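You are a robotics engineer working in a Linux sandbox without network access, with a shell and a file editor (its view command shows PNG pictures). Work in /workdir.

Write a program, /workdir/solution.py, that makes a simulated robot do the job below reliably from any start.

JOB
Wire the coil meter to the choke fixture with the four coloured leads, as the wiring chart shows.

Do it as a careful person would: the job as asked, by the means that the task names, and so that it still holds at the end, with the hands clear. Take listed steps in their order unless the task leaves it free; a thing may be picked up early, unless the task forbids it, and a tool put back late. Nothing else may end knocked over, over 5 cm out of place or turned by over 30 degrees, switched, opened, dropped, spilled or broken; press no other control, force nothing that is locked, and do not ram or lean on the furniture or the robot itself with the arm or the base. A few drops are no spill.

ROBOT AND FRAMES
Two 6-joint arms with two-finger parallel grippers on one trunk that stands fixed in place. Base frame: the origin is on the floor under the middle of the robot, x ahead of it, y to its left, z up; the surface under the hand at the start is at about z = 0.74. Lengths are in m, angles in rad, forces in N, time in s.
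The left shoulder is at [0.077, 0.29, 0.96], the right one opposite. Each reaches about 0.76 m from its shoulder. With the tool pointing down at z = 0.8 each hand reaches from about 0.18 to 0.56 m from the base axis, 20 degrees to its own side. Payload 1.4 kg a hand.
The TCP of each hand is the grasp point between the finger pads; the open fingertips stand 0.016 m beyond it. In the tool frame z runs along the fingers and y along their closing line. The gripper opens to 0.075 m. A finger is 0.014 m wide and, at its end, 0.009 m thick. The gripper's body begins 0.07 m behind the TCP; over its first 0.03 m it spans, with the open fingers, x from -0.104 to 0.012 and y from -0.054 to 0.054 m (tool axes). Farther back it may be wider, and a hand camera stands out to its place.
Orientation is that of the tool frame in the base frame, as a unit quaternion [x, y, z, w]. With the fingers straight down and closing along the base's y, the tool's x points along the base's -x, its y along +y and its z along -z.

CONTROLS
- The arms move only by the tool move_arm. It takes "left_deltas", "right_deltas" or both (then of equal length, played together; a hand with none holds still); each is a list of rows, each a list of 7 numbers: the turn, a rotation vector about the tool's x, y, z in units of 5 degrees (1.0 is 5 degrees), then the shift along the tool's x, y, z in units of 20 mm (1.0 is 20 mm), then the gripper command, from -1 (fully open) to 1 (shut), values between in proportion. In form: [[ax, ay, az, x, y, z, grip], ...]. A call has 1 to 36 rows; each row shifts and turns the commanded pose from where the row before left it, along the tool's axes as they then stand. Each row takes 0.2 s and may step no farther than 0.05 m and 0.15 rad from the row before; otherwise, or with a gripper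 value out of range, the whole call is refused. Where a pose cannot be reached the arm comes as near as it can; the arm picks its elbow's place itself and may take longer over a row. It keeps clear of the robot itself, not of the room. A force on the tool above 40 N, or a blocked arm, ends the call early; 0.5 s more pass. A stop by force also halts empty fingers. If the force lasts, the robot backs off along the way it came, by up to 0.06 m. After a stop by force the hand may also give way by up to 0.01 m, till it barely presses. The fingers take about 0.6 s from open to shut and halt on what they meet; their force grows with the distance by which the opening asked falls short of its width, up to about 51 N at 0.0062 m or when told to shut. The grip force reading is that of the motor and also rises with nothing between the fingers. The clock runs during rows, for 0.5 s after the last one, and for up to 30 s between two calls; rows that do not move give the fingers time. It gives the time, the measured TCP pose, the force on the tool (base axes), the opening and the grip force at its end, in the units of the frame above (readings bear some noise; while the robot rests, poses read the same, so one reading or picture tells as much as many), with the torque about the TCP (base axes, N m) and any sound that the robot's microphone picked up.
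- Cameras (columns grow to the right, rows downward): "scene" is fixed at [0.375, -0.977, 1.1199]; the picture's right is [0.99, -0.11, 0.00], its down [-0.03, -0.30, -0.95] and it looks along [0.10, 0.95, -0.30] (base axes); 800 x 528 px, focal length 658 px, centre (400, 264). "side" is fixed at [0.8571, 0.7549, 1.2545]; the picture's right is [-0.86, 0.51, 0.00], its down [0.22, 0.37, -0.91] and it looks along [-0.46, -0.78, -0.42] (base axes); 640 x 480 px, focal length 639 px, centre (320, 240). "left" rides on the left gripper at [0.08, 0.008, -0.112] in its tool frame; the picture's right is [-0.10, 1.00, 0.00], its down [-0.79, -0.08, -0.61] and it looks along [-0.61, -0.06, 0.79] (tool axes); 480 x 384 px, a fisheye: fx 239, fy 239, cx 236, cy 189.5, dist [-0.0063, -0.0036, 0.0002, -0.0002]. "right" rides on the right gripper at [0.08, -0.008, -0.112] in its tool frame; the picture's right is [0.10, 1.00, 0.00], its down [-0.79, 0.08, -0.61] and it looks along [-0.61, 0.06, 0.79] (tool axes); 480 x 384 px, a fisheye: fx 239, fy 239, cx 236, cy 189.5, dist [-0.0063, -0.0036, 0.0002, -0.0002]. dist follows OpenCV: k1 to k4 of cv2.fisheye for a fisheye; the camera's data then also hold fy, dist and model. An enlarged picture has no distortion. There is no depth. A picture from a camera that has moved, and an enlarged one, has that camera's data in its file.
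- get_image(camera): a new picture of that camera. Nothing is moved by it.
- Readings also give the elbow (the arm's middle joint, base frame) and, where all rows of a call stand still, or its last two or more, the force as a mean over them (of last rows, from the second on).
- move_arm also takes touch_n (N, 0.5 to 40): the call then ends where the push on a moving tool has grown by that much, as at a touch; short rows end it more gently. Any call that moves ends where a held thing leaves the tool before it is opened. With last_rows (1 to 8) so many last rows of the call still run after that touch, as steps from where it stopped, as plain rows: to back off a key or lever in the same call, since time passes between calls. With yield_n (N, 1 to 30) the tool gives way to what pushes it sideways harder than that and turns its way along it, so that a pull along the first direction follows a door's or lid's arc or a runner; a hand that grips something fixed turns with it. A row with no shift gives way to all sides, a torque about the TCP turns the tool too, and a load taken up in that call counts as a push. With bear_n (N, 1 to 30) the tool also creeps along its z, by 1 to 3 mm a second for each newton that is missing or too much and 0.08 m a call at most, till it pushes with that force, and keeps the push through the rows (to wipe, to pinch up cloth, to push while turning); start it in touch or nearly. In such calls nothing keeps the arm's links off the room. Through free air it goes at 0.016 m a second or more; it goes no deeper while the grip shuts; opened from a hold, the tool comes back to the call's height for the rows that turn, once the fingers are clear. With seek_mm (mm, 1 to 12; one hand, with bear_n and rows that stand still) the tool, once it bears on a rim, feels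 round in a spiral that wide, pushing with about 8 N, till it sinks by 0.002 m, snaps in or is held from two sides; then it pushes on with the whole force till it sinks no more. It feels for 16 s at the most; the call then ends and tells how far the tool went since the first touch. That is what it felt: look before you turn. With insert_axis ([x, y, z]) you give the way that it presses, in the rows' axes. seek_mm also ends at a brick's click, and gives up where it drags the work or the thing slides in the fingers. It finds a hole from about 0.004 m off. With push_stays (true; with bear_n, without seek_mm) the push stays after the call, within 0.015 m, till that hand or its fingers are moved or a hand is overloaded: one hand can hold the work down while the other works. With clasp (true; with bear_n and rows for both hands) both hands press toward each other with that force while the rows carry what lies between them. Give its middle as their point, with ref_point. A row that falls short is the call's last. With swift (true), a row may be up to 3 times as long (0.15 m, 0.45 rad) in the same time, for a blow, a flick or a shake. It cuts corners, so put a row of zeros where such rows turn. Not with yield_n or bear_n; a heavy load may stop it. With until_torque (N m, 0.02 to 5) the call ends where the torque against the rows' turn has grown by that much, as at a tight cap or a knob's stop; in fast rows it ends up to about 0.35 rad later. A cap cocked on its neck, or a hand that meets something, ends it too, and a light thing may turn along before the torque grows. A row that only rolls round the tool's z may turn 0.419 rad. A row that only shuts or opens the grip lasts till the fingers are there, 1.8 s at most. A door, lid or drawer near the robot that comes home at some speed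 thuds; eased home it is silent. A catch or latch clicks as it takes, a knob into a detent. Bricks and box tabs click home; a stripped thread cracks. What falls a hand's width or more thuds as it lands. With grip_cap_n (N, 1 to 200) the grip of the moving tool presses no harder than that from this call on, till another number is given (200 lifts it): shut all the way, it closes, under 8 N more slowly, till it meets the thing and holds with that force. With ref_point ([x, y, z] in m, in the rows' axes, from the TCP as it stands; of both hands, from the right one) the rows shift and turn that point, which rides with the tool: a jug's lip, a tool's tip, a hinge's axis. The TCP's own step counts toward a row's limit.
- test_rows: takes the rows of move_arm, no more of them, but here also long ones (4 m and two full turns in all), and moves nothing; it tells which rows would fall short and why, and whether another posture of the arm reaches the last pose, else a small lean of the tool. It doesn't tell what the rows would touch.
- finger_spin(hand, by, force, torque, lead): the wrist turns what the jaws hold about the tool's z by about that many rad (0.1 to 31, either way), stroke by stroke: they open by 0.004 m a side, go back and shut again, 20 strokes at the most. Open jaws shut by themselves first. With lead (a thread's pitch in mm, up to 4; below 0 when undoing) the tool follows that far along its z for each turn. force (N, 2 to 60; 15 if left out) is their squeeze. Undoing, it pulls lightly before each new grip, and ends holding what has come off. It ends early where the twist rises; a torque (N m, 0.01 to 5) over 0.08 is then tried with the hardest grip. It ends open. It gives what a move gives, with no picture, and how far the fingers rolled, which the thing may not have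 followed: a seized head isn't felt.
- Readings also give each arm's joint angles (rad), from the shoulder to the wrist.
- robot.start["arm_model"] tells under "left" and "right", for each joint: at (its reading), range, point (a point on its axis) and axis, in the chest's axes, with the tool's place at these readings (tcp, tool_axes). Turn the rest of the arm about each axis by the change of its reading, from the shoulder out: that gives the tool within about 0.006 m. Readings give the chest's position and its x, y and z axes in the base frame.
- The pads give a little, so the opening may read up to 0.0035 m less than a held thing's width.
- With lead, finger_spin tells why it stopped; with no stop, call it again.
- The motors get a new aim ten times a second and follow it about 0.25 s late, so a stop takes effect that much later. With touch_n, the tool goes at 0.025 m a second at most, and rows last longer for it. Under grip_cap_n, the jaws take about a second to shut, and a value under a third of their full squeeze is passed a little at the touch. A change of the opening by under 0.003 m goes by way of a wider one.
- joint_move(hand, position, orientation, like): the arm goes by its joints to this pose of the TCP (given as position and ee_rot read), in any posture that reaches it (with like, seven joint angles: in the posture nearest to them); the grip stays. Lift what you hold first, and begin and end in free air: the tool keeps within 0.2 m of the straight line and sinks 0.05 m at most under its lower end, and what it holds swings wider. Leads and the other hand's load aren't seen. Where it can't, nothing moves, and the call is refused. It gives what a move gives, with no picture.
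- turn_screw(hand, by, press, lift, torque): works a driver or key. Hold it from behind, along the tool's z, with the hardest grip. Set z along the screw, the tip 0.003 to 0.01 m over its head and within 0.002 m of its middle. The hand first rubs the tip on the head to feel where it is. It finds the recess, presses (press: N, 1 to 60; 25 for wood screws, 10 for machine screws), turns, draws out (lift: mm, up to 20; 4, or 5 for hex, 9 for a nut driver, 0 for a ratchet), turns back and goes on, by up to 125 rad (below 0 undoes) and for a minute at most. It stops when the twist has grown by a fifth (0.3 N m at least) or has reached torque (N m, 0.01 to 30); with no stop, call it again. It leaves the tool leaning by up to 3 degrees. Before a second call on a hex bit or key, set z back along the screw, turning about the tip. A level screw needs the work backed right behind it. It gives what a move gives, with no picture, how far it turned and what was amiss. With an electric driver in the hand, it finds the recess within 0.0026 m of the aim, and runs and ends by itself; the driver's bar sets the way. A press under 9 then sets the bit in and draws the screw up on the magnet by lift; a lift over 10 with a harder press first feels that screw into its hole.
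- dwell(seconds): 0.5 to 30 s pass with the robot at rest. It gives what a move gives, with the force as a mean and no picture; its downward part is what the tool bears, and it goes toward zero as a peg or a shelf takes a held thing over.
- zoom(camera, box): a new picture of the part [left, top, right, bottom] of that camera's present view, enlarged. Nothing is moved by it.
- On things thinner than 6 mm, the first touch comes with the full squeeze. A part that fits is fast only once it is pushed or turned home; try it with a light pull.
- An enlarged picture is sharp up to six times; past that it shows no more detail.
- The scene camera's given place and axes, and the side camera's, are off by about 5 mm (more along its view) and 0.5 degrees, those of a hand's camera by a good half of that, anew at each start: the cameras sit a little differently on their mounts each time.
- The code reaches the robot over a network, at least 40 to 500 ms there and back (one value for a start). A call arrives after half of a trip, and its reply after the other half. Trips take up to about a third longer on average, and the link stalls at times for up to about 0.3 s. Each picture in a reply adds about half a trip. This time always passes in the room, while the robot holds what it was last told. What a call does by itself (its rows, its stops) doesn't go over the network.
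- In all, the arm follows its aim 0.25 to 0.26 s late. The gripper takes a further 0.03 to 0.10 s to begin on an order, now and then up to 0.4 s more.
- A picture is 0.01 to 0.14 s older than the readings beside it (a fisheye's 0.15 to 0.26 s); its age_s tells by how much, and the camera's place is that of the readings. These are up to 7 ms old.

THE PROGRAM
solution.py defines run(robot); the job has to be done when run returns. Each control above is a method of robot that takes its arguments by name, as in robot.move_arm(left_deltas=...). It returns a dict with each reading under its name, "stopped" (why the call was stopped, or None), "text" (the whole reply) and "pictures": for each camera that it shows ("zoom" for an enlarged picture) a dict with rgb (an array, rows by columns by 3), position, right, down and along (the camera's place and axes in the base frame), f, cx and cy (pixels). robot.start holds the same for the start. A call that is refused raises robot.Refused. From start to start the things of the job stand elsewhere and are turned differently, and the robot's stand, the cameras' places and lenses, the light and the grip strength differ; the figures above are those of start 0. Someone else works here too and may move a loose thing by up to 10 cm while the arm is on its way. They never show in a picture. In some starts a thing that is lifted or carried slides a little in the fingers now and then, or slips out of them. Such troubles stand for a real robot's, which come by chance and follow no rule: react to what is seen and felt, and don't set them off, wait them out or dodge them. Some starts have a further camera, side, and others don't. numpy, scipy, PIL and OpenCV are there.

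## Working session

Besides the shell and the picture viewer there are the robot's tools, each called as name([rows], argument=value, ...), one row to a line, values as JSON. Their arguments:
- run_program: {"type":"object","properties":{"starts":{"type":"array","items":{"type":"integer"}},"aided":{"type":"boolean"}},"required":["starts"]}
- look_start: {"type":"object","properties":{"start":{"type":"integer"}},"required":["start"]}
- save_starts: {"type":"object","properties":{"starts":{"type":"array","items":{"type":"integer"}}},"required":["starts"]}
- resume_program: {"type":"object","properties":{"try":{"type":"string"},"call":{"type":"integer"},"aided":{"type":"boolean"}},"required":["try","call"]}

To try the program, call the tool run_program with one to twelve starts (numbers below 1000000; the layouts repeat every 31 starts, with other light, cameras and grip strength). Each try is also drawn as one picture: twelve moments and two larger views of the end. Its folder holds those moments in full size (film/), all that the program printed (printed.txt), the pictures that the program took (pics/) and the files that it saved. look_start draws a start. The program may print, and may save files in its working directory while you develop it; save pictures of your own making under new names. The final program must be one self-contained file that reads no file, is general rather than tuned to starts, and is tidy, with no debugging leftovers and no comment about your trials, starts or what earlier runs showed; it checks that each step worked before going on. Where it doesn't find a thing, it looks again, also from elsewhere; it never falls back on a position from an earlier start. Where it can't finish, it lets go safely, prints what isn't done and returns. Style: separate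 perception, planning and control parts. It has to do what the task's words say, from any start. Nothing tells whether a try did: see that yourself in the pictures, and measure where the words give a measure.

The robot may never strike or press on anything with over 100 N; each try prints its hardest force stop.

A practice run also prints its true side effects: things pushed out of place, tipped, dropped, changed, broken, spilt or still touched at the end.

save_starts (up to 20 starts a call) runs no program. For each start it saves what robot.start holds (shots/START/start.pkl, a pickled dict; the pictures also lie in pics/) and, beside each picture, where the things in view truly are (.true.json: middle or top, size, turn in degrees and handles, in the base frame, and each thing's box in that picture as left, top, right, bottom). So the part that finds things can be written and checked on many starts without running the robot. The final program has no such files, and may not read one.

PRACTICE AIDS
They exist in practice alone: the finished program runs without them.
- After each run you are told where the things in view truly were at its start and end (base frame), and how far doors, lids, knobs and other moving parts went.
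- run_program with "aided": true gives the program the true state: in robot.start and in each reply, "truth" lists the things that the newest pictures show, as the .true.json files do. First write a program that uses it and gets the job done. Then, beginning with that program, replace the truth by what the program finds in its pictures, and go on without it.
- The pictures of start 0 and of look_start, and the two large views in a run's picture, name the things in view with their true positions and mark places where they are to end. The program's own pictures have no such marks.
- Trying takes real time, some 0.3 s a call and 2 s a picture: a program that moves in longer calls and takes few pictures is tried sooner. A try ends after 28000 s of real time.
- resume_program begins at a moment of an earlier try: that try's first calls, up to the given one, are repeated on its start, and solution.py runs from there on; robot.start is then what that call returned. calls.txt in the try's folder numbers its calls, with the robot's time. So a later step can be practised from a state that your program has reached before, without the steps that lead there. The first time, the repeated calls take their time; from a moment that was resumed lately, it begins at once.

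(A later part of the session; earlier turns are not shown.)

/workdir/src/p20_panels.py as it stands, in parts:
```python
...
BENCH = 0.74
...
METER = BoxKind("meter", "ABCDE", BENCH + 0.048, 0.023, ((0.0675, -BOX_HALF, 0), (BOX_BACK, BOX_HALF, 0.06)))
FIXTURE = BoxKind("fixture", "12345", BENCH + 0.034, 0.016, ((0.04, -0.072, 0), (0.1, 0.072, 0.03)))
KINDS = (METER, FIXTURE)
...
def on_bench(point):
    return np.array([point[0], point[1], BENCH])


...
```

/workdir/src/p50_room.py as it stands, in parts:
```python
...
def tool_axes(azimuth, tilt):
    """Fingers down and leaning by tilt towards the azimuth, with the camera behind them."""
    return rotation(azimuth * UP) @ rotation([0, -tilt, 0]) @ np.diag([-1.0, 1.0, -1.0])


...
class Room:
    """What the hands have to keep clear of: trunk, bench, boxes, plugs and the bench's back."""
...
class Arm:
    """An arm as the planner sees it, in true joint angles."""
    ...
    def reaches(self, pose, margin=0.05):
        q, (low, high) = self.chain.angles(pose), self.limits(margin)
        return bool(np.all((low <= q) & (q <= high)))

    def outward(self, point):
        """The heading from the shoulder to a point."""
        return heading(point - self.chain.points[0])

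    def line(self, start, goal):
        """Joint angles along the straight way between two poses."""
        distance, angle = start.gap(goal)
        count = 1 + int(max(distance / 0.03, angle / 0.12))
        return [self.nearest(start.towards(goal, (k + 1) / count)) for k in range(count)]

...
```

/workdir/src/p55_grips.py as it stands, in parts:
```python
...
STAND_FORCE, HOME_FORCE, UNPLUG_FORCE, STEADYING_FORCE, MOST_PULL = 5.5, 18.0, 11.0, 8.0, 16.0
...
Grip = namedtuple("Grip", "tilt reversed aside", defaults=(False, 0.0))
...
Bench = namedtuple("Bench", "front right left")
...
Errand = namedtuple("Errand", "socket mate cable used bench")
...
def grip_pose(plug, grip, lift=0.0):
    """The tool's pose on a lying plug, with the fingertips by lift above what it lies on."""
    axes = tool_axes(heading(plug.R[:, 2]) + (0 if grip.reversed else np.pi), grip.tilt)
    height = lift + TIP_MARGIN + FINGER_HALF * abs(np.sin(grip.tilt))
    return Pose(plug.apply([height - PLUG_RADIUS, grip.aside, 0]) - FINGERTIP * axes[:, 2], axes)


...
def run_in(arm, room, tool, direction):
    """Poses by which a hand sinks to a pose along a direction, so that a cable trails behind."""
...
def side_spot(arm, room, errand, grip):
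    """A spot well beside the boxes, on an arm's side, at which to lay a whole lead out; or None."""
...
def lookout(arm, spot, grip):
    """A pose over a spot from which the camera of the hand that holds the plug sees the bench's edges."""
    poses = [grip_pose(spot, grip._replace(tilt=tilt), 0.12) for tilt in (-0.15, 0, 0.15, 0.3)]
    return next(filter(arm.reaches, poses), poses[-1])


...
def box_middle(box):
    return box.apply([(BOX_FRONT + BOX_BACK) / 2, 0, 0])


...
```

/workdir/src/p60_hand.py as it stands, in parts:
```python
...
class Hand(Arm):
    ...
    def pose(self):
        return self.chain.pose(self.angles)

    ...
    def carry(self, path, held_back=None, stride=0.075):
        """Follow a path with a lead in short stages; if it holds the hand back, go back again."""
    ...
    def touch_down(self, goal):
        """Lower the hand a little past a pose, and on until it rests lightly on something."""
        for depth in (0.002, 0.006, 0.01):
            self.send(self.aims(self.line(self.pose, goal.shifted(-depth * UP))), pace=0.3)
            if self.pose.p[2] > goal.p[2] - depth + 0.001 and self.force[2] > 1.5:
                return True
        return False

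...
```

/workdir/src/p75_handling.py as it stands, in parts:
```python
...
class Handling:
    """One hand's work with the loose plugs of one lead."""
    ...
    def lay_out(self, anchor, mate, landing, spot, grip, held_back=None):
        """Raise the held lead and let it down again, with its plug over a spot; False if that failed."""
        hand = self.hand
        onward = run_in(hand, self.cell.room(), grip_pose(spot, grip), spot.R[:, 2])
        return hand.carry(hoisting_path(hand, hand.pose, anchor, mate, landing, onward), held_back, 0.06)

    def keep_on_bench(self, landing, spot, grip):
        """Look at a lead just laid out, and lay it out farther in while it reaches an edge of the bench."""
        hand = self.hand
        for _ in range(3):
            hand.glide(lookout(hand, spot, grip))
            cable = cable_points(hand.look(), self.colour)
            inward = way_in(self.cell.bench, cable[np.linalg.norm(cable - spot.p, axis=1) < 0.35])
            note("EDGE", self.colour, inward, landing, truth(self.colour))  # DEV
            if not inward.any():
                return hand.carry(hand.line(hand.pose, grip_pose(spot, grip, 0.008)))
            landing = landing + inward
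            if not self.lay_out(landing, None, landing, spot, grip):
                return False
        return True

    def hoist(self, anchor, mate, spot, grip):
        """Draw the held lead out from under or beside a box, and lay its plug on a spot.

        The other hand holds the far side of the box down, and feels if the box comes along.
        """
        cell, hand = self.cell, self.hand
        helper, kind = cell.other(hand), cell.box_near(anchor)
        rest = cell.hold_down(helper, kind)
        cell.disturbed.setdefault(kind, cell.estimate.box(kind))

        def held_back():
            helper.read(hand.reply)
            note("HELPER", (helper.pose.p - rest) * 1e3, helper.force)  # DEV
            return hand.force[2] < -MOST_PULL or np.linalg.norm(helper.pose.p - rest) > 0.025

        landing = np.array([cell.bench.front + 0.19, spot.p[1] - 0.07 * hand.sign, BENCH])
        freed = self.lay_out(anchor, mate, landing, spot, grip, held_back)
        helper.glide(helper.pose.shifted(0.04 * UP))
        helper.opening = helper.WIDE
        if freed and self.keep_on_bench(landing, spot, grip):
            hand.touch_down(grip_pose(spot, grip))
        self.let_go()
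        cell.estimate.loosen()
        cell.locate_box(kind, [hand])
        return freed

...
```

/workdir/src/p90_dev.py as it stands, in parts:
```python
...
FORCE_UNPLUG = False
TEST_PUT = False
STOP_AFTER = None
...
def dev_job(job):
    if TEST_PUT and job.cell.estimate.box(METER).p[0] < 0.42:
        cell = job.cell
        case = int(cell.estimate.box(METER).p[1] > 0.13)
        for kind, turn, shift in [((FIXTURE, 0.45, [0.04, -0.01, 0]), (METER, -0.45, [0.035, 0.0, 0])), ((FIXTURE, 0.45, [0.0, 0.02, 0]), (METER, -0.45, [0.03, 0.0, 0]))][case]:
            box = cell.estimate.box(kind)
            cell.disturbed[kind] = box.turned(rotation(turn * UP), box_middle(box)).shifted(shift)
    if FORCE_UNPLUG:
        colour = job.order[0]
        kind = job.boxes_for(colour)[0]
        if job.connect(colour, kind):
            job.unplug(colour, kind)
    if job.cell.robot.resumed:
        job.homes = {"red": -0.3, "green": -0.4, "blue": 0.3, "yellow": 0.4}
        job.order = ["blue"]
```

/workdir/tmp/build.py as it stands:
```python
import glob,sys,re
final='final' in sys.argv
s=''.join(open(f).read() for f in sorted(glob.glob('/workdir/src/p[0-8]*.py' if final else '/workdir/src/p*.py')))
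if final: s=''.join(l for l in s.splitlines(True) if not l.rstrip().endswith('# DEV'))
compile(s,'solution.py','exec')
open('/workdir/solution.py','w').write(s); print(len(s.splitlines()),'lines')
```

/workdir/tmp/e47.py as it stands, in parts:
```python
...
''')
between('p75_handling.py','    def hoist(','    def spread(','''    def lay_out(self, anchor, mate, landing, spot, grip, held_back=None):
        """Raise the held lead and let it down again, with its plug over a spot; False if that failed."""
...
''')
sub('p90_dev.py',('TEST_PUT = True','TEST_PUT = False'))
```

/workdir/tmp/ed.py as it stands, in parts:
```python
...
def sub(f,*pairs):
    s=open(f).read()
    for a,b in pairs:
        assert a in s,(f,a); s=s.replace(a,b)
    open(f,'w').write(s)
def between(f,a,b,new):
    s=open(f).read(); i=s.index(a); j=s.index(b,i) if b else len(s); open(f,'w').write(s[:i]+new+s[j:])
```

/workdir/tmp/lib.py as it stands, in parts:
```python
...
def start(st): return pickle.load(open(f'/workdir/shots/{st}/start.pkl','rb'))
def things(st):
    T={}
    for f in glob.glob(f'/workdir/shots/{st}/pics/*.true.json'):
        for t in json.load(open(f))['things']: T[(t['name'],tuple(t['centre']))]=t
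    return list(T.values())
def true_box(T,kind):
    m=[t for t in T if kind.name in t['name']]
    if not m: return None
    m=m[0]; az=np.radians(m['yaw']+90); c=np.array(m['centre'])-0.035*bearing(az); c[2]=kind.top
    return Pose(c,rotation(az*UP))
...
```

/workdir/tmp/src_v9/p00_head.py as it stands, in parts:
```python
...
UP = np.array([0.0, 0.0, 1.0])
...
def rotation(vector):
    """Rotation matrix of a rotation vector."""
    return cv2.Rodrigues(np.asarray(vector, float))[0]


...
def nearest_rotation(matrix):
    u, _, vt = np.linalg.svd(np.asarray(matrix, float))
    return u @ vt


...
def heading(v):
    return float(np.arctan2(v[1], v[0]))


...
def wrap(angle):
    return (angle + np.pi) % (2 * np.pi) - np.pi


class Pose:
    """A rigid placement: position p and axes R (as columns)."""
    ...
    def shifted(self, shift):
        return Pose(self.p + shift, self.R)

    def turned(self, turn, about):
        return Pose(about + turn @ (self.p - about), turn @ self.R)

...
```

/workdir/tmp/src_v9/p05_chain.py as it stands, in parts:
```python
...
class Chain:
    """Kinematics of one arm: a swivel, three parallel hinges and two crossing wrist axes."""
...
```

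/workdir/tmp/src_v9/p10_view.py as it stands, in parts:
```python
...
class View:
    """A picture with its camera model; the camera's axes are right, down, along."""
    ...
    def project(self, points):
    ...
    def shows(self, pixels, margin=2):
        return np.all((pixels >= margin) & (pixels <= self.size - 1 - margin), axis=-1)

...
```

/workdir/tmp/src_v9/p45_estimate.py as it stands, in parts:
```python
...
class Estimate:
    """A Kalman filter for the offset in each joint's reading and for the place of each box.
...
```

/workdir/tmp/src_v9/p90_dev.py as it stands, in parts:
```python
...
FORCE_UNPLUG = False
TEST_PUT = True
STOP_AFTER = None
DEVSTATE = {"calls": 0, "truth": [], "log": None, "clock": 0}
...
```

```bash
cd /workdir/tmp; cat > e48.py <<'E'
from ed import *
sub('p75_handling.py',
('''            if not inward.any():
                return hand.carry(hand.line(hand.pose, grip_pose(spot, grip, 0.008)))
            landing = landing + inward
            if not self.lay_out(landing, None, landing, spot, grip):
                return False
        return True
''','''            landing = landing + inward
            if not inward.any() or not self.lay_out(landing, None, landing, spot, grip):
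                break
        hand.carry(hand.line(hand.pose, grip_pose(spot, grip, 0.008)))
'''),
('''            return hand.force[2] < -MOST_PULL or np.linalg.norm(helper.pose.p - rest) > 0.025
''','''            box_moved = np.linalg.norm(helper.pose.p - rest) > 0.025
            return -hand.force[2] > (0.35 if box_moved else 1) * MOST_PULL
'''),
('''        if freed and self.keep_on_bench(landing, spot, grip):
            hand.touch_down(grip_pose(spot, grip))
''','''        if freed and mate is None:
            self.keep_on_bench(landing, spot, grip)
        if freed:
            hand.touch_down(grip_pose(spot, grip))
'''))
E
python e48.py; python build.py
cat > t45.py <<'E'
from lib import *
for st in range(31):
    d=start(st); T=things(st); chest=Pose(d['chest position'],nearest_rotation(np.array(d['chest axes']).T)); E=Estimate()
    arms=[Arm(s,Chain(d['arm_model'][s],chest),E) for s in ('left','right')]
    boxes={k:true_box(T,k) for k in KINDS}; m=boxes[METER].p; bench=Bench(m[0]-.215,m[1]-.63,m[1]+.4); room=Room(boxes)
    s=f'{st:2d} '
    for a in arms:
        g=Grip(np.radians(24))
        q=side_spot(a,room,Errand(m,None,np.zeros((0,3)),[],bench),g)
        lo=lookout(a,q,g); mount=Pose([.08,.008*a.sign,-.112],np.array([[-.1*a.sign,1,0],[-.79,-.08*a.sign,-.61],[-.61,-.06*a.sign,.79]]).T)
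        v=View(d['pictures'][a.side]); v.pose=lo@mount
        ys=np.arange(-.4,.41,.02); ok=v.shows(v.project(np.array([[bench.front,q.p[1]+y,BENCH] for y in ys])))
        s+=' | spot %.2f %.2f h%.0f tilt %.2f edge seen %s'%(q.p[0]-bench.front,q.p[1]-m[1],np.degrees(wrap(heading(q.R[:,2])-np.pi)),lo.R[0,2],('%.2f..%.2f n%d'%(ys[ok].min(),ys[ok].max(),ok.sum()) if ok.any() else 'none'))
        onward=run_in(a,room,grip_pose(q,g),q.R[:,2]); r=''
        for k in range(3):
            L=np.array([bench.front+.19+.07*k,q.p[1]-.07*a.sign,BENCH])
            for pl in (L+.6*UP,on_bench((L+onward[0].p)/2)+[.085,0,.25]):
                r+='+' if any(a.reaches(Pose(pl,tool_axes(a.outward(pl),t)@rotation(a.sign*min(5*(pl[2]-BENCH-.14),1.5)*UP))) for t in np.arange(.4,1.9,.1)) else '-'
        s+=' '+r
    print(s)
E
python t45.py
```

```text
2765 lines
 0  | spot 0.10 0.36 h0 tilt -0.15 edge seen -0.36..0.36 n37 ++++++ | spot 0.10 -0.57 h0 tilt -0.15 edge seen -0.34..0.38 n37 ++++++
 1  | spot 0.10 0.36 h0 tilt -0.15 edge seen -0.36..0.36 n37 ++++++ | spot 0.10 -0.57 h0 tilt -0.15 edge seen -0.34..0.38 n37 ++++++
 2  | spot 0.10 0.36 h0 tilt -0.15 edge seen -0.36..0.36 n37 ++++++ | spot 0.10 -0.60 h15 tilt -0.14 edge seen -0.40..0.40 n29 ++++++
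 3  | spot 0.10 0.36 h0 tilt -0.15 edge seen -0.36..0.36 n37 ++++++ | spot 0.10 -0.57 h0 tilt -0.15 edge seen -0.34..0.38 n37 ++++++
 4  | spot 0.10 0.36 h0 tilt -0.15 edge seen -0.36..0.36 n37 ++++++ | spot 0.10 -0.57 h0 tilt -0.15 edge seen -0.34..0.38 n37 ++++++
 5  | spot 0.10 0.36 h0 tilt -0.15 edge seen -0.36..0.36 n37 ++++++ | spot 0.10 -0.57 h0 tilt -0.15 edge seen -0.34..0.38 n37 ++++++
 6  | spot 0.10 0.36 h0 tilt -0.15 edge seen -0.36..0.36 n37 ++++++ | spot 0.10 -0.57 h0 tilt -0.15 edge seen -0.34..0.38 n37 ++++++
 7  | spot 0.10 0.36 h0 tilt -0.15 edge seen -0.36..0.36 n37 ++++++ | spot 0.10 -0.57 h0 tilt -0.15 edge seen -0.34..0.38 n37 ++++++
 8  | spot 0.10 0.36 h0 tilt -0.15 edge seen -0.36..0.36 n37 ++++++ | spot 0.10 -0.57 h0 tilt -0.15 edge seen -0.34..0.38 n37 ++++++
 9  | spot 0.10 0.36 h0 tilt -0.15 edge seen -0.36..0.36 n37 ++++++ | spot 0.10 -0.57 h0 tilt -0.15 edge seen -0.34..0.38 n37 ++++++
10  | spot 0.10 0.36 h-15 tilt -0.14 edge seen -0.40..0.40 n29 ++++++ | spot 0.10 -0.57 h0 tilt -0.15 edge seen -0.34..0.38 n37 ++++++
11  | spot 0.10 0.36 h0 tilt -0.15 edge seen -0.36..0.36 n37 ++++++ | spot 0.16 -0.57 h0 tilt -0.15 edge seen -0.34..0.36 n19 ++++++
12  | spot 0.10 0.36 h0 tilt -0.15 edge seen -0.36..0.36 n37 ++++++ | spot 0.10 -0.57 h0 tilt -0.15 edge seen -0.34..0.38 n37 ++++++
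13  | spot 0.10 0.36 h0 tilt -0.15 edge seen -0.36..0.36 n37 ++++++ | spot 0.10 -0.57 h0 tilt -0.15 edge seen -0.34..0.38 n37 ++++++
14  | spot 0.10 0.36 h0 tilt -0.15 edge seen -0.36..0.36 n37 ++++++ | spot 0.10 -0.57 h0 tilt -0.15 edge seen -0.34..0.38 n37 ++++++
15  | spot 0.10 0.36 h0 tilt -0.15 edge seen -0.36..0.36 n37 ++++++ | spot 0.10 -0.57 h0 tilt -0.15 edge seen -0.34..0.38 n37 ++++++
16  | spot 0.10 0.36 h0 tilt -0.15 edge seen -0.36..0.36 n37 ++++++ | spot 0.10 -0.57 h0 tilt -0.15 edge seen -0.34..0.38 n37 ++++++
17  | spot 0.10 0.36 h0 tilt -0.15 edge seen -0.36..0.36 n37 ++++++ | spot 0.10 -0.57 h0 tilt -0.15 edge seen -0.34..0.38 n37 ++++++
18  | spot 0.10 0.36 h0 tilt -0.15 edge seen -0.36..0.36 n37 ++++++ | spot 0.10 -0.57 h0 tilt -0.15 edge seen -0.34..0.38 n37 ++++++
19  | spot 0.10 0.36 h0 tilt 0.00 edge seen -0.32..0.34 n34 ++++++ | spot 0.10 -0.57 h0 tilt -0.15 edge seen -0.34..0.38 n37 ++++++
20  | spot 0.10 0.36 h0 tilt -0.15 edge seen -0.36..0.36 n37 ++++++ | spot 0.10 -0.57 h0 tilt -0.15 edge seen -0.34..0.38 n37 ++++++
21  | spot 0.10 0.36 h0 tilt -0.15 edge seen -0.36..0.36 n37 ++++++ | spot 0.10 -0.60 h15 tilt -0.14 edge seen -0.40..0.40 n29 ++++++
22  | spot 0.10 0.36 h0 tilt -0.15 edge seen -0.36..0.36 n37 ++++++ | spot 0.16 -0.57 h0 tilt -0.15 edge seen -0.34..0.36 n19 ++++++
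23  | spot 0.10 0.36 h0 tilt -0.15 edge seen -0.36..0.36 n37 ++++++ | spot 0.10 -0.57 h0 tilt -0.15 edge seen -0.34..0.38 n37 ++++++
24  | spot 0.10 0.36 h0 tilt -0.15 edge seen -0.36..0.36 n37 ++++++ | spot 0.10 -0.57 h0 tilt -0.15 edge seen -0.34..0.38 n37 ++++++
25  | spot 0.10 0.36 h0 tilt -0.15 edge seen -0.36..0.36 n37 ++++++ | spot 0.10 -0.57 h0 tilt -0.15 edge seen -0.34..0.38 n37 ++++++
26  | spot 0.10 0.36 h0 tilt -0.15 edge seen -0.36..0.36 n37 ++++++ | spot 0.10 -0.60 h0 tilt -0.15 edge seen -0.34..0.38 n37 ++++++
27  | spot 0.10 0.36 h0 tilt -0.15 edge seen -0.36..0.36 n37 ++++++ | spot 0.10 -0.60 h0 tilt -0.15 edge seen -0.34..0.38 n37 ++++++
28  | spot 0.10 0.36 h0 tilt -0.15 edge seen -0.36..0.36 n37 ++++++ | spot 0.10 -0.57 h0 tilt -0.15 edge seen -0.34..0.38 n37 ++++++
29  | spot 0.10 0.36 h0 tilt -0.15 edge seen -0.36..0.36 n37 ++++++ | spot 0.10 -0.57 h0 tilt -0.15 edge seen -0.34..0.38 n37 ++++++
30  | spot 0.10 0.36 h0 tilt -0.15 edge seen -0.36..0.36 n37 ++++++ | spot 0.10 -0.57 h0 tilt -0.15 edge seen -0.34..0.38 n37 ++++++
```

```bash
cd /workdir/tmp; cat > e49.py <<'E'
from ed import *
between('p90_dev.py','    if TEST_PUT and','    if FORCE_UNPLUG','''    cell = job.cell
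    if TEST_PUT and cell.estimate.box(METER).p[0] > 0.47:
        kind, turn, shift = [(FIXTURE, 0.3, [0.05, -0.01, 0]), (METER, -0.3, [0.045, 0.02, 0])][int(cell.estimate.box(METER).p[1] > 0.15)]
        box = cell.estimate.box(kind)
        cell.disturbed[kind] = box.turned(rotation(turn * UP), box_middle(box)).shifted(shift)
    if TEST_EDGE and cell.estimate.box(METER).p[0] < 0.47:
        plain = Handling.lay_out
        Handling.lay_out = lambda self, anchor, mate, landing, spot, grip, held_back=None: plain(self, anchor, mate, landing - [0.17 * bool(held_back), 0, 0], spot, grip, held_back)
''')
sub('p90_dev.py',('TEST_PUT = False','TEST_PUT = True\nTEST_EDGE = True'))
E
python e49.py; python build.py; cp -r ../src src_v10; python - <<'E'
import sys; sys.path.insert(0,'/workdir/tmp')
from lib import *
for st in (24,4,20,14,9,1,3,15,18,5,29,26): print(st,true_box(things(st),METER).p)
E
```

```text
2768 lines
24 [0.503 0.215 0.788]
4 [0.502 0.065 0.788]
20 [0.453 0.065 0.788]
14 [0.453 0.115 0.788]
9 [0.453 0.015 0.788]
1 [0.452 0.065 0.788]
3 [0.502 0.115 0.788]
15 [0.452 0.115 0.788]
18 [0.452 0.065 0.788]
5 [0.502 0.115 0.788]
29 [0.502 0.115 0.788]
26 [0.502 0.065 0.788]
```

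run_program(starts=[117,97,113,107,102,94,96,108,111,98,122,119], aided=true)

```text
start 117: the program ran to its end; ended at 1403 s after 724 calls; force stops 3, the hardest at 40 N; side effects: none; picture: runs/034_start117/film.png
truly, at the start (base frame, m): red lead middle [0.48, -0.052, 0.743]; red plug middle [0.326, -0.047, 0.746], turned -84.0 degrees; red plug middle [0.331, -0.09, 0.746], turned -84.0 degrees; yellow lead middle [0.596, 0.418, 0.743]; yellow plug middle [0.491, 0.531, 0.746], turned -129.0 degrees; yellow plug middle [0.464, 0.497, 0.746], turned -129.0 degrees; blue lead middle [0.479, 0.301, 0.769]; blue plug middle [0.349, 0.353, 0.746], turned -104.0 degrees; blue plug middle [0.338, 0.311, 0.746], turned -104.0 degrees; green lead middle [0.464, -0.113, 0.743]; green plug middle [0.325, -0.18, 0.746], turned -56.0 degrees; green plug middle [0.35, -0.216, 0.746], turned -56.0 degrees; coil meter middle [0.538, 0.215, 0.794], turned -90.0 degrees; choke fixture middle [0.544, -0.023, 0.773], turned -100.0 degrees
truly, at the end (base frame, m): red lead middle [0.589, 0.162, 0.823]; red plug middle [0.511, 0.289, 0.8], turned 135.0 degrees; red plug middle [0.521, 0.009, 0.786], turned -135.0 degrees; yellow lead middle [0.603, 0.154, 0.84]; yellow plug middle [0.524, 0.045, 0.786], turned -155.0 degrees; yellow plug middle [0.509, 0.253, 0.8], turned -86.0 degrees; blue lead middle [0.575, 0.048, 0.827]; blue plug middle [0.507, 0.181, 0.8], turned 112.0 degrees; blue plug middle [0.515, -0.063, 0.786], turned 49.0 degrees; green lead middle [0.585, 0.057, 0.83]; green plug middle [0.512, -0.099, 0.786], turned -100.0 degrees; green plug middle [0.505, 0.145, 0.8], turned -23.0 degrees
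cpu 129

start 97: the program ran to its end; ended at 1202 s after 748 calls; force stops 1, the hardest at 40 N; side effects: none; picture: runs/034_start97/film.png
truly, at the start (base frame, m): red lead middle [0.477, -0.286, 0.743]; red plug middle [0.328, -0.325, 0.746], turned -67.0 degrees; red plug middle [0.346, -0.366, 0.746], turned -67.0 degrees; yellow lead middle [0.489, 0.323, 0.743]; yellow plug middle [0.346, 0.381, 0.746], turned -104.0 degrees; yellow plug middle [0.336, 0.338, 0.746], turned -104.0 degrees; blue lead middle [0.524, 0.211, 0.743]; blue plug middle [0.379, 0.182, 0.746], turned -84.0 degrees; blue plug middle [0.384, 0.138, 0.746], turned -84.0 degrees; green lead middle [0.563, -0.447, 0.743]; green plug middle [0.413, -0.477, 0.746], turned -70.0 degrees; green plug middle [0.427, -0.518, 0.746], turned -70.0 degrees; choke fixture middle [0.512, -0.173, 0.772], turned -115.0 degrees; coil meter middle [0.537, 0.065, 0.794], turned -90.0 degrees
truly, at the end (base frame, m): red lead middle [0.555, -0.023, 0.808]; red plug middle [0.503, 0.137, 0.8], turned 20.0 degrees; red plug middle [0.517, -0.15, 0.786], turned 16.0 degrees; yellow lead middle [0.6, -0.002, 0.845]; yellow plug middle [0.526, -0.115, 0.786], turned -173.0 degrees; yellow plug middle [0.503, 0.101, 0.8], turned -107.0 degrees; blue lead middle [0.501, -0.03, 0.827]; blue plug middle [0.503, 0.029, 0.8], turned -90.0 degrees; blue plug middle [0.498, -0.219, 0.786], turned -86.0 degrees; green lead middle [0.569, -0.129, 0.818]; green plug middle [0.488, -0.254, 0.786], turned -96.0 degrees; green plug middle [0.503, -0.007, 0.8], turned 42.0 degrees
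cpu 139

start 113: the program ran to its end; ended at 1125 s after 699 calls; force stops 0; side effects: none; picture: runs/034_start113/film.png
truly, at the start (base frame, m): red lead middle [0.419, -0.263, 0.743]; red plug middle [0.286, -0.339, 0.746], turned -52.0 degrees; red plug middle [0.313, -0.374, 0.746], turned -52.0 degrees; yellow lead middle [0.543, 0.387, 0.743]; yellow plug middle [0.389, 0.393, 0.746], turned -84.0 degrees; yellow plug middle [0.393, 0.349, 0.746], turned -84.0 degrees; blue lead middle [0.47, 0.172, 0.743]; blue plug middle [0.326, 0.228, 0.746], turned -103.0 degrees; blue plug middle [0.316, 0.185, 0.746], turned -103.0 degrees; green lead middle [0.478, -0.453, 0.743]; green plug middle [0.324, -0.437, 0.746], turned -88.0 degrees; green plug middle [0.326, -0.481, 0.746], turned -88.0 degrees; choke fixture middle [0.415, -0.164, 0.772], turned -94.0 degrees; coil meter middle [0.487, 0.065, 0.794], turned -90.0 degrees
truly, at the end (base frame, m): red lead middle [0.449, 0.02, 0.846]; red plug middle [0.474, 0.147, 0.8], turned -47.0 degrees; red plug middle [0.378, -0.128, 0.786], turned -28.0 degrees; yellow lead middle [0.506, -0.027, 0.841]; yellow plug middle [0.384, -0.092, 0.786], turned 179.0 degrees; yellow plug middle [0.47, 0.111, 0.801], turned -104.0 degrees; blue lead middle [0.417, -0.023, 0.819]; blue plug middle [0.365, -0.198, 0.786], turned -129.0 degrees; blue plug middle [0.462, 0.04, 0.8], turned -62.0 degrees; green lead middle [0.468, -0.13, 0.804]; green plug middle [0.358, -0.234, 0.786], turned -95.0 degrees; green plug middle [0.458, 0.004, 0.8], turned 27.0 degrees; choke fixture middle [0.405, -0.169, 0.771], turned -100.0 degrees
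cpu 144

start 107: the program ran to its end; ended at 1342 s after 646 calls; force stops 0; side effects: none; picture: runs/034_start107/film.png
truly, at the start (base frame, m): red lead middle [0.434, -0.193, 0.743]; red plug middle [0.283, -0.219, 0.746], turned -72.0 degrees; red plug middle [0.296, -0.261, 0.746], turned -72.0 degrees; yellow lead middle [0.571, 0.536, 0.743]; yellow plug middle [0.419, 0.509, 0.746], turned -72.0 degrees; yellow plug middle [0.433, 0.467, 0.746], turned -72.0 degrees; blue lead middle [0.49, 0.163, 0.743]; blue plug middle [0.373, 0.265, 0.746], turned -123.0 degrees; blue plug middle [0.349, 0.227, 0.746], turned -123.0 degrees; green lead middle [0.458, -0.287, 0.743]; green plug middle [0.313, -0.338, 0.746], turned -62.0 degrees; green plug middle [0.333, -0.377, 0.746], turned -62.0 degrees; coil meter middle [0.488, 0.115, 0.795], turned -90.0 degrees; choke fixture middle [0.535, -0.106, 0.772], turned -91.0 degrees
truly, at the end (base frame, m): red lead middle [0.499, 0.024, 0.831]; red plug middle [0.478, 0.199, 0.8], turned 179.0 degrees; red plug middle [0.504, -0.073, 0.786], turned -151.0 degrees; yellow lead middle [0.577, 0.073, 0.827]; yellow plug middle [0.503, -0.037, 0.786], turned -170.0 degrees; yellow plug middle [0.473, 0.163, 0.8], turned -104.0 degrees; blue lead middle [0.503, 0.009, 0.832]; blue plug middle [0.462, 0.092, 0.8], turned -161.0 degrees; blue plug middle [0.505, -0.145, 0.787], turned 1.0 degrees; green lead middle [0.559, -0.05, 0.817]; green plug middle [0.505, -0.181, 0.786], turned -66.0 degrees; green plug middle [0.456, 0.057, 0.8], turned 53.0 degrees
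cpu 136

start 102: the program ran to its end; ended at 910 s after 525 calls; force stops 0; side effects: none; picture: runs/034_start102/film.png
truly, at the start (base frame, m): red lead middle [0.441, -0.281, 0.743]; red plug middle [0.297, -0.335, 0.747], turned -62.0 degrees; red plug middle [0.318, -0.374, 0.746], turned -61.0 degrees; yellow lead middle [0.505, 0.227, 0.744]; yellow plug middle [0.383, 0.321, 0.746], turned -120.0 degrees; yellow plug middle [0.363, 0.285, 0.746], turned -123.0 degrees; blue lead middle [0.456, 0.202, 0.744]; blue plug middle [0.309, 0.224, 0.746], turned -90.0 degrees; blue plug middle [0.297, 0.184, 0.746], turned -91.0 degrees; green lead middle [0.521, -0.488, 0.743]; green plug middle [0.386, -0.456, 0.746], turned -95.0 degrees; green plug middle [0.383, -0.5, 0.746], turned -95.0 degrees; choke fixture middle [0.442, -0.217, 0.772], turned -107.0 degrees; coil meter middle [0.488, 0.015, 0.794], turned -90.0 degrees; wiring chart middle [0.73, -0.295, 0.873], turned -97.0 degrees
truly, at the end (base frame, m): red lead middle [0.487, -0.021, 0.826]; red plug middle [0.453, 0.087, 0.8], turned 166.0 degrees; red plug middle [0.419, -0.173, 0.786], turned -147.0 degrees; yellow lead middle [0.5, -0.062, 0.85]; yellow plug middle [0.43, -0.139, 0.787], turned 147.0 degrees; yellow plug middle [0.453, 0.051, 0.8], turned -106.0 degrees; blue lead middle [0.491, -0.102, 0.873]; blue plug middle [0.399, -0.242, 0.786], turned 120.0 degrees; blue plug middle [0.453, -0.021, 0.8], turned 172.0 degrees; green lead middle [0.47, -0.211, 0.821]; green plug middle [0.388, -0.276, 0.786], turned -105.0 degrees; green plug middle [0.453, -0.057, 0.801], turned -78.0 degrees; choke fixture middle [0.442, -0.217, 0.771], turned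 -107.0 degrees
cpu 122

start 94: the program ran to its end; ended at 1854 s after 1005 calls; force stops 0; side effects: none; picture: runs/034_start94/film.png
truly, at the start (base frame, m): red lead middle [0.541, -0.327, 0.743]; red plug middle [0.385, -0.308, 0.746], turned -77.0 degrees; red plug middle [0.396, -0.351, 0.746], turned -77.0 degrees; yellow lead middle [0.566, 0.347, 0.743]; yellow plug middle [0.425, 0.414, 0.746], turned -101.0 degrees; yellow plug middle [0.417, 0.37, 0.746], turned -101.0 degrees; blue lead middle [0.551, 0.16, 0.743]; blue plug middle [0.429, 0.255, 0.746], turned -120.0 degrees; blue plug middle [0.407, 0.216, 0.746], turned -120.0 degrees; green lead middle [0.456, -0.467, 0.743]; green plug middle [0.305, -0.439, 0.746], turned -92.0 degrees; green plug middle [0.303, -0.482, 0.746], turned -92.0 degrees; choke fixture middle [0.429, -0.162, 0.771], turned -96.0 degrees; coil meter middle [0.487, 0.065, 0.794], turned -90.0 degrees
truly, at the end (base frame, m): red lead middle [0.54, -0.32, 0.743]; red plug middle [0.386, -0.308, 0.746], turned -77.0 degrees; red plug middle [0.396, -0.332, 0.747], turned -73.0 degrees; yellow lead middle [0.469, -0.039, 0.816]; yellow plug middle [0.402, -0.087, 0.786], turned -177.0 degrees; yellow plug middle [0.418, 0.102, 0.8], turned -97.0 degrees; blue lead middle [0.469, -0.083, 0.813]; blue plug middle [0.438, 0.033, 0.8], turned -65.0 degrees; blue plug middle [0.391, -0.193, 0.791], turned -117.0 degrees; green lead middle [0.39, -0.411, 0.761]; green plug middle [0.311, -0.513, 0.747], turned -86.0 degrees; green plug middle [0.257, -0.368, 0.746], turned 32.0 degrees
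Stopped early: dev limit
Not done: the blue lead is not home in socket 4 of the fixture.
Not done: the green lead is not home in socket 5 of the fixture.
Not done: the green lead is not home in socket E of the meter.
Not done: the red lead is not home in socket 2 of the fixture.
Not done: the red lead is not home in socket A of the meter.
cpu 121

start 96: the program ran to its end; ended at 1675 s after 1003 calls; force stops 0; side effects: none; picture: runs/034_start96/film.png
truly, at the start (base frame, m): red lead middle [0.498, -0.34, 0.743]; red plug middle [0.361, -0.268, 0.746], turned -108.0 degrees; red plug middle [0.347, -0.31, 0.746], turned -107.0 degrees; yellow lead middle [0.517, 0.479, 0.743]; yellow plug middle [0.363, 0.473, 0.746], turned -79.0 degrees; yellow plug middle [0.371, 0.43, 0.746], turned -79.0 degrees; blue lead middle [0.544, 0.192, 0.743]; blue plug middle [0.435, 0.301, 0.746], turned -127.0 degrees; blue plug middle [0.408, 0.266, 0.746], turned -127.0 degrees; green lead middle [0.487, -0.396, 0.743]; green plug middle [0.336, -0.392, 0.746], turned -88.0 degrees; green plug middle [0.335, -0.415, 0.746], turned -85.0 degrees; choke fixture middle [0.513, -0.108, 0.771], turned -85.0 degrees; coil meter middle [0.537, 0.115, 0.795], turned -90.0 degrees
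truly, at the end (base frame, m): red lead middle [0.525, -0.309, 0.758]; red plug middle [0.34, -0.419, 0.747], turned -135.0 degrees; red plug middle [0.53, -0.131, 0.784], turned 173.0 degrees; yellow lead middle [0.581, 0.044, 0.846]; yellow plug middle [0.473, -0.039, 0.786], turned -162.0 degrees; yellow plug middle [0.503, 0.151, 0.801], turned -92.0 degrees; blue lead middle [0.471, 0.001, 0.814]; blue plug middle [0.503, 0.079, 0.801], turned 126.0 degrees; blue plug middle [0.482, -0.147, 0.786], turned -101.0 degrees; green lead middle [0.546, -0.129, 0.811]; green plug middle [0.485, -0.183, 0.787], turned -76.0 degrees; green plug middle [0.503, 0.043, 0.8], turned -86.0 degrees
Stopped early: dev limit
Not done: the red lead is not home in socket 2 of the fixture.
Not done: the red lead is not home in socket A of the meter.
cpu 192

start 108: the program ran to its end; ended at 1660 s after 1002 calls; force stops 0; side effects: none; picture: runs/034_start108/film.png
truly, at the start (base frame, m): red lead middle [0.45, -0.279, 0.744]; red plug middle [0.336, -0.179, 0.746], turned -120.0 degrees; red plug middle [0.306, -0.218, 0.746], turned -120.0 degrees; yellow lead middle [0.461, 0.39, 0.743]; yellow plug middle [0.323, 0.458, 0.746], turned -108.0 degrees; yellow plug middle [0.309, 0.416, 0.746], turned -108.0 degrees; blue lead middle [0.433, 0.138, 0.743]; blue plug middle [0.3, 0.216, 0.746], turned -112.0 degrees; blue plug middle [0.284, 0.175, 0.746], turned -112.0 degrees; green lead middle [0.445, -0.3, 0.744]; green plug middle [0.29, -0.302, 0.746], turned -87.0 degrees; green plug middle [0.298, -0.339, 0.746], turned -82.0 degrees; coil meter middle [0.487, 0.115, 0.795], turned -90.0 degrees; choke fixture middle [0.498, -0.127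, 0.771], turned -100.0 degrees
truly, at the end (base frame, m): red lead middle [0.449, 0.046, 0.803]; red plug middle [0.463, 0.193, 0.8], turned 144.0 degrees; red plug middle [0.47, -0.083, 0.786], turned -149.0 degrees; yellow lead middle [0.558, 0.062, 0.831]; yellow plug middle [0.476, -0.048, 0.786], turned -162.0 degrees; yellow plug middle [0.46, 0.157, 0.8], turned -116.0 degrees; blue lead middle [0.562, 0.152, 0.794]; blue plug middle [0.455, 0.085, 0.806], turned -127.0 degrees; blue plug middle [0.471, 0.326, 0.747], turned -132.0 degrees; green lead middle [0.416, -0.092, 0.798]; green plug middle [0.449, -0.189, 0.787], turned -99.0 degrees; green plug middle [0.453, 0.049, 0.8], turned -18.0 degrees
Stopped early: dev limit
Not done: the blue lead is not home in socket D of the meter.
Not done: the blue lead is not home in socket 4 of the fixture.
cpu 168

start 111: the program ran to its end; ended at 1463 s after 837 calls; force stops 0; side effects: none; picture: runs/034_start111/film.png
truly, at the start (base frame, m): red lead middle [0.431, -0.35, 0.743]; red plug middle [0.278, -0.331, 0.746], turned -89.0 degrees; red plug middle [0.279, -0.375, 0.746], turned -89.0 degrees; yellow lead middle [0.457, 0.415, 0.743]; yellow plug middle [0.306, 0.383, 0.746], turned -70.0 degrees; yellow plug middle [0.321, 0.342, 0.746], turned -70.0 degrees; blue lead middle [0.555, 0.183, 0.743]; blue plug middle [0.433, 0.277, 0.746], turned -120.0 degrees; blue plug middle [0.411, 0.24, 0.746], turned -120.0 degrees; green lead middle [0.416, -0.523, 0.743]; green plug middle [0.296, -0.426, 0.746], turned -121.0 degrees; green plug middle [0.274, -0.464, 0.746], turned -121.0 degrees; coil meter middle [0.487, 0.065, 0.794], turned -90.0 degrees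; choke fixture middle [0.471, -0.163, 0.771], turned -103.0 degrees
truly, at the end (base frame, m): red lead middle [0.533, -0.014, 0.837]; red plug middle [0.446, -0.12, 0.786], turned -92.0 degrees; red plug middle [0.454, 0.137, 0.801], turned -62.0 degrees; yellow lead middle [0.543, -0.006, 0.844]; yellow plug middle [0.454, -0.085, 0.786], turned 133.0 degrees; yellow plug middle [0.453, 0.101, 0.8], turned -97.0 degrees; blue lead middle [0.526, -0.07, 0.809]; blue plug middle [0.453, 0.029, 0.8], turned 86.0 degrees; blue plug middle [0.43, -0.19, 0.786], turned 173.0 degrees; green lead middle [0.511, -0.107, 0.833]; green plug middle [0.422, -0.225, 0.786], turned -97.0 degrees; green plug middle [0.453, -0.007, 0.8], turned 66.0 degrees
cpu 153

start 98: the program ran to its end; ended at 850 s after 489 calls; force stops 1, the hardest at 40 N; side effects: none; picture: runs/034_start98/film.png
truly, at the start (base frame, m): red lead middle [0.484, -0.254, 0.743]; red plug middle [0.331, -0.233, 0.746], turned -90.0 degrees; red plug middle [0.331, -0.277, 0.746], turned -90.0 degrees; yellow lead middle [0.496, 0.419, 0.743]; yellow plug middle [0.346, 0.455, 0.746], turned -95.0 degrees; yellow plug middle [0.342, 0.411, 0.746], turned -95.0 degrees; blue lead middle [0.488, 0.25, 0.743]; blue plug middle [0.339, 0.233, 0.746], turned -85.0 degrees; blue plug middle [0.343, 0.189, 0.746], turned -85.0 degrees; green lead middle [0.492, -0.372, 0.743]; green plug middle [0.344, -0.329, 0.746], turned -98.0 degrees; green plug middle [0.338, -0.373, 0.746], turned -98.0 degrees; coil meter middle [0.538, 0.115, 0.794], turned -90.0 degrees; choke fixture middle [0.492, -0.121, 0.772], turned -104.0 degrees
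truly, at the end (base frame, m): red lead middle [0.571, 0.027, 0.82]; red plug middle [0.487, -0.092, 0.786], turned -58.0 degrees; red plug middle [0.503, 0.187, 0.8], turned -69.0 degrees; yellow lead middle [0.579, 0.043, 0.85]; yellow plug middle [0.487, -0.056, 0.786], turned 113.0 degrees; yellow plug middle [0.503, 0.151, 0.8], turned -103.0 degrees; blue lead middle [0.546, -0.009, 0.846]; blue plug middle [0.503, 0.079, 0.8], turned -97.0 degrees; blue plug middle [0.487, -0.164, 0.786], turned -46.0 degrees; green lead middle [0.557, -0.068, 0.8]; green plug middle [0.487, -0.2, 0.786], turned -83.0 degrees; green plug middle [0.503, 0.043, 0.8], turned 40.0 degrees
cpu 107

start 122: the program ran to its end; ended at 988 s after 629 calls; force stops 0; side effects: none; picture: runs/034_start122/film.png
truly, at the start (base frame, m): red lead middle [0.499, -0.155, 0.743]; red plug middle [0.346, -0.131, 0.746], turned -91.0 degrees; red plug middle [0.346, -0.175, 0.746], turned -91.0 degrees; yellow lead middle [0.549, 0.343, 0.743]; yellow plug middle [0.415, 0.393, 0.746], turned -122.0 degrees; yellow plug middle [0.392, 0.356, 0.746], turned -122.0 degrees; blue lead middle [0.64, 0.317, 0.743]; blue plug middle [0.483, 0.308, 0.746], turned -65.0 degrees; blue plug middle [0.502, 0.268, 0.746], turned -65.0 degrees; green lead middle [0.546, -0.488, 0.743]; green plug middle [0.414, -0.409, 0.746], turned -113.0 degrees; green plug middle [0.397, -0.449, 0.746], turned -113.0 degrees; coil meter middle [0.538, 0.115, 0.794], turned -90.0 degrees; choke fixture middle [0.532, -0.112, 0.772], turned -88.0 degrees
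truly, at the end (base frame, m): red lead middle [0.54, 0.057, 0.816]; red plug middle [0.503, 0.187, 0.8], turned -145.0 degrees; red plug middle [0.518, -0.084, 0.786], turned -4.0 degrees; yellow lead middle [0.59, 0.036, 0.846]; yellow plug middle [0.509, -0.049, 0.786], turned -110.0 degrees; yellow plug middle [0.503, 0.151, 0.8], turned -107.0 degrees; blue lead middle [0.593, -0.016, 0.845]; blue plug middle [0.534, -0.154, 0.786], turned -127.0 degrees; blue plug middle [0.503, 0.079, 0.8], turned -107.0 degrees; green lead middle [0.589, -0.055, 0.803]; green plug middle [0.543, -0.189, 0.786], turned -58.0 degrees; green plug middle [0.503, 0.043, 0.8], turned -42.0 degrees
cpu 129

start 119: the program ran to its end; ended at 1136 s after 640 calls; force stops 0; side effects: none; picture: runs/034_start119/film.png
truly, at the start (base frame, m): red lead middle [0.552, -0.426, 0.743]; red plug middle [0.422, -0.333, 0.746], turned -117.0 degrees; red plug middle [0.412, -0.377, 0.746], turned -118.0 degrees; yellow lead middle [0.523, 0.296, 0.743]; yellow plug middle [0.381, 0.357, 0.746], turned -105.0 degrees; yellow plug middle [0.37, 0.315, 0.746], turned -105.0 degrees; blue lead middle [0.625, 0.209, 0.743]; blue plug middle [0.476, 0.251, 0.746], turned -98.0 degrees; blue plug middle [0.47, 0.207, 0.746], turned -97.0 degrees; green lead middle [0.59, -0.509, 0.743]; green plug middle [0.466, -0.453, 0.746], turned -99.0 degrees; green plug middle [0.425, -0.482, 0.746], turned -104.0 degrees; choke fixture middle [0.549, -0.178, 0.771], turned -99.0 degrees; coil meter middle [0.538, 0.065, 0.794], turned -90.0 degrees
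truly, at the end (base frame, m): red lead middle [0.588, -0.003, 0.842]; red plug middle [0.503, 0.137, 0.8], turned 91.0 degrees; red plug middle [0.543, -0.15, 0.786], turned 116.0 degrees; yellow lead middle [0.608, 0.004, 0.842]; yellow plug middle [0.541, -0.114, 0.786], turned -161.0 degrees; yellow plug middle [0.503, 0.101, 0.801], turned -111.0 degrees; blue lead middle [0.581, -0.08, 0.843]; blue plug middle [0.503, 0.029, 0.8], turned -109.0 degrees; blue plug middle [0.548, -0.221, 0.786], turned -10.0 degrees; green lead middle [0.599, -0.119, 0.826]; green plug middle [0.55, -0.258, 0.786], turned -88.0 degrees; green plug middle [0.503, -0.007, 0.8], turned -53.0 degrees
cpu 153
```

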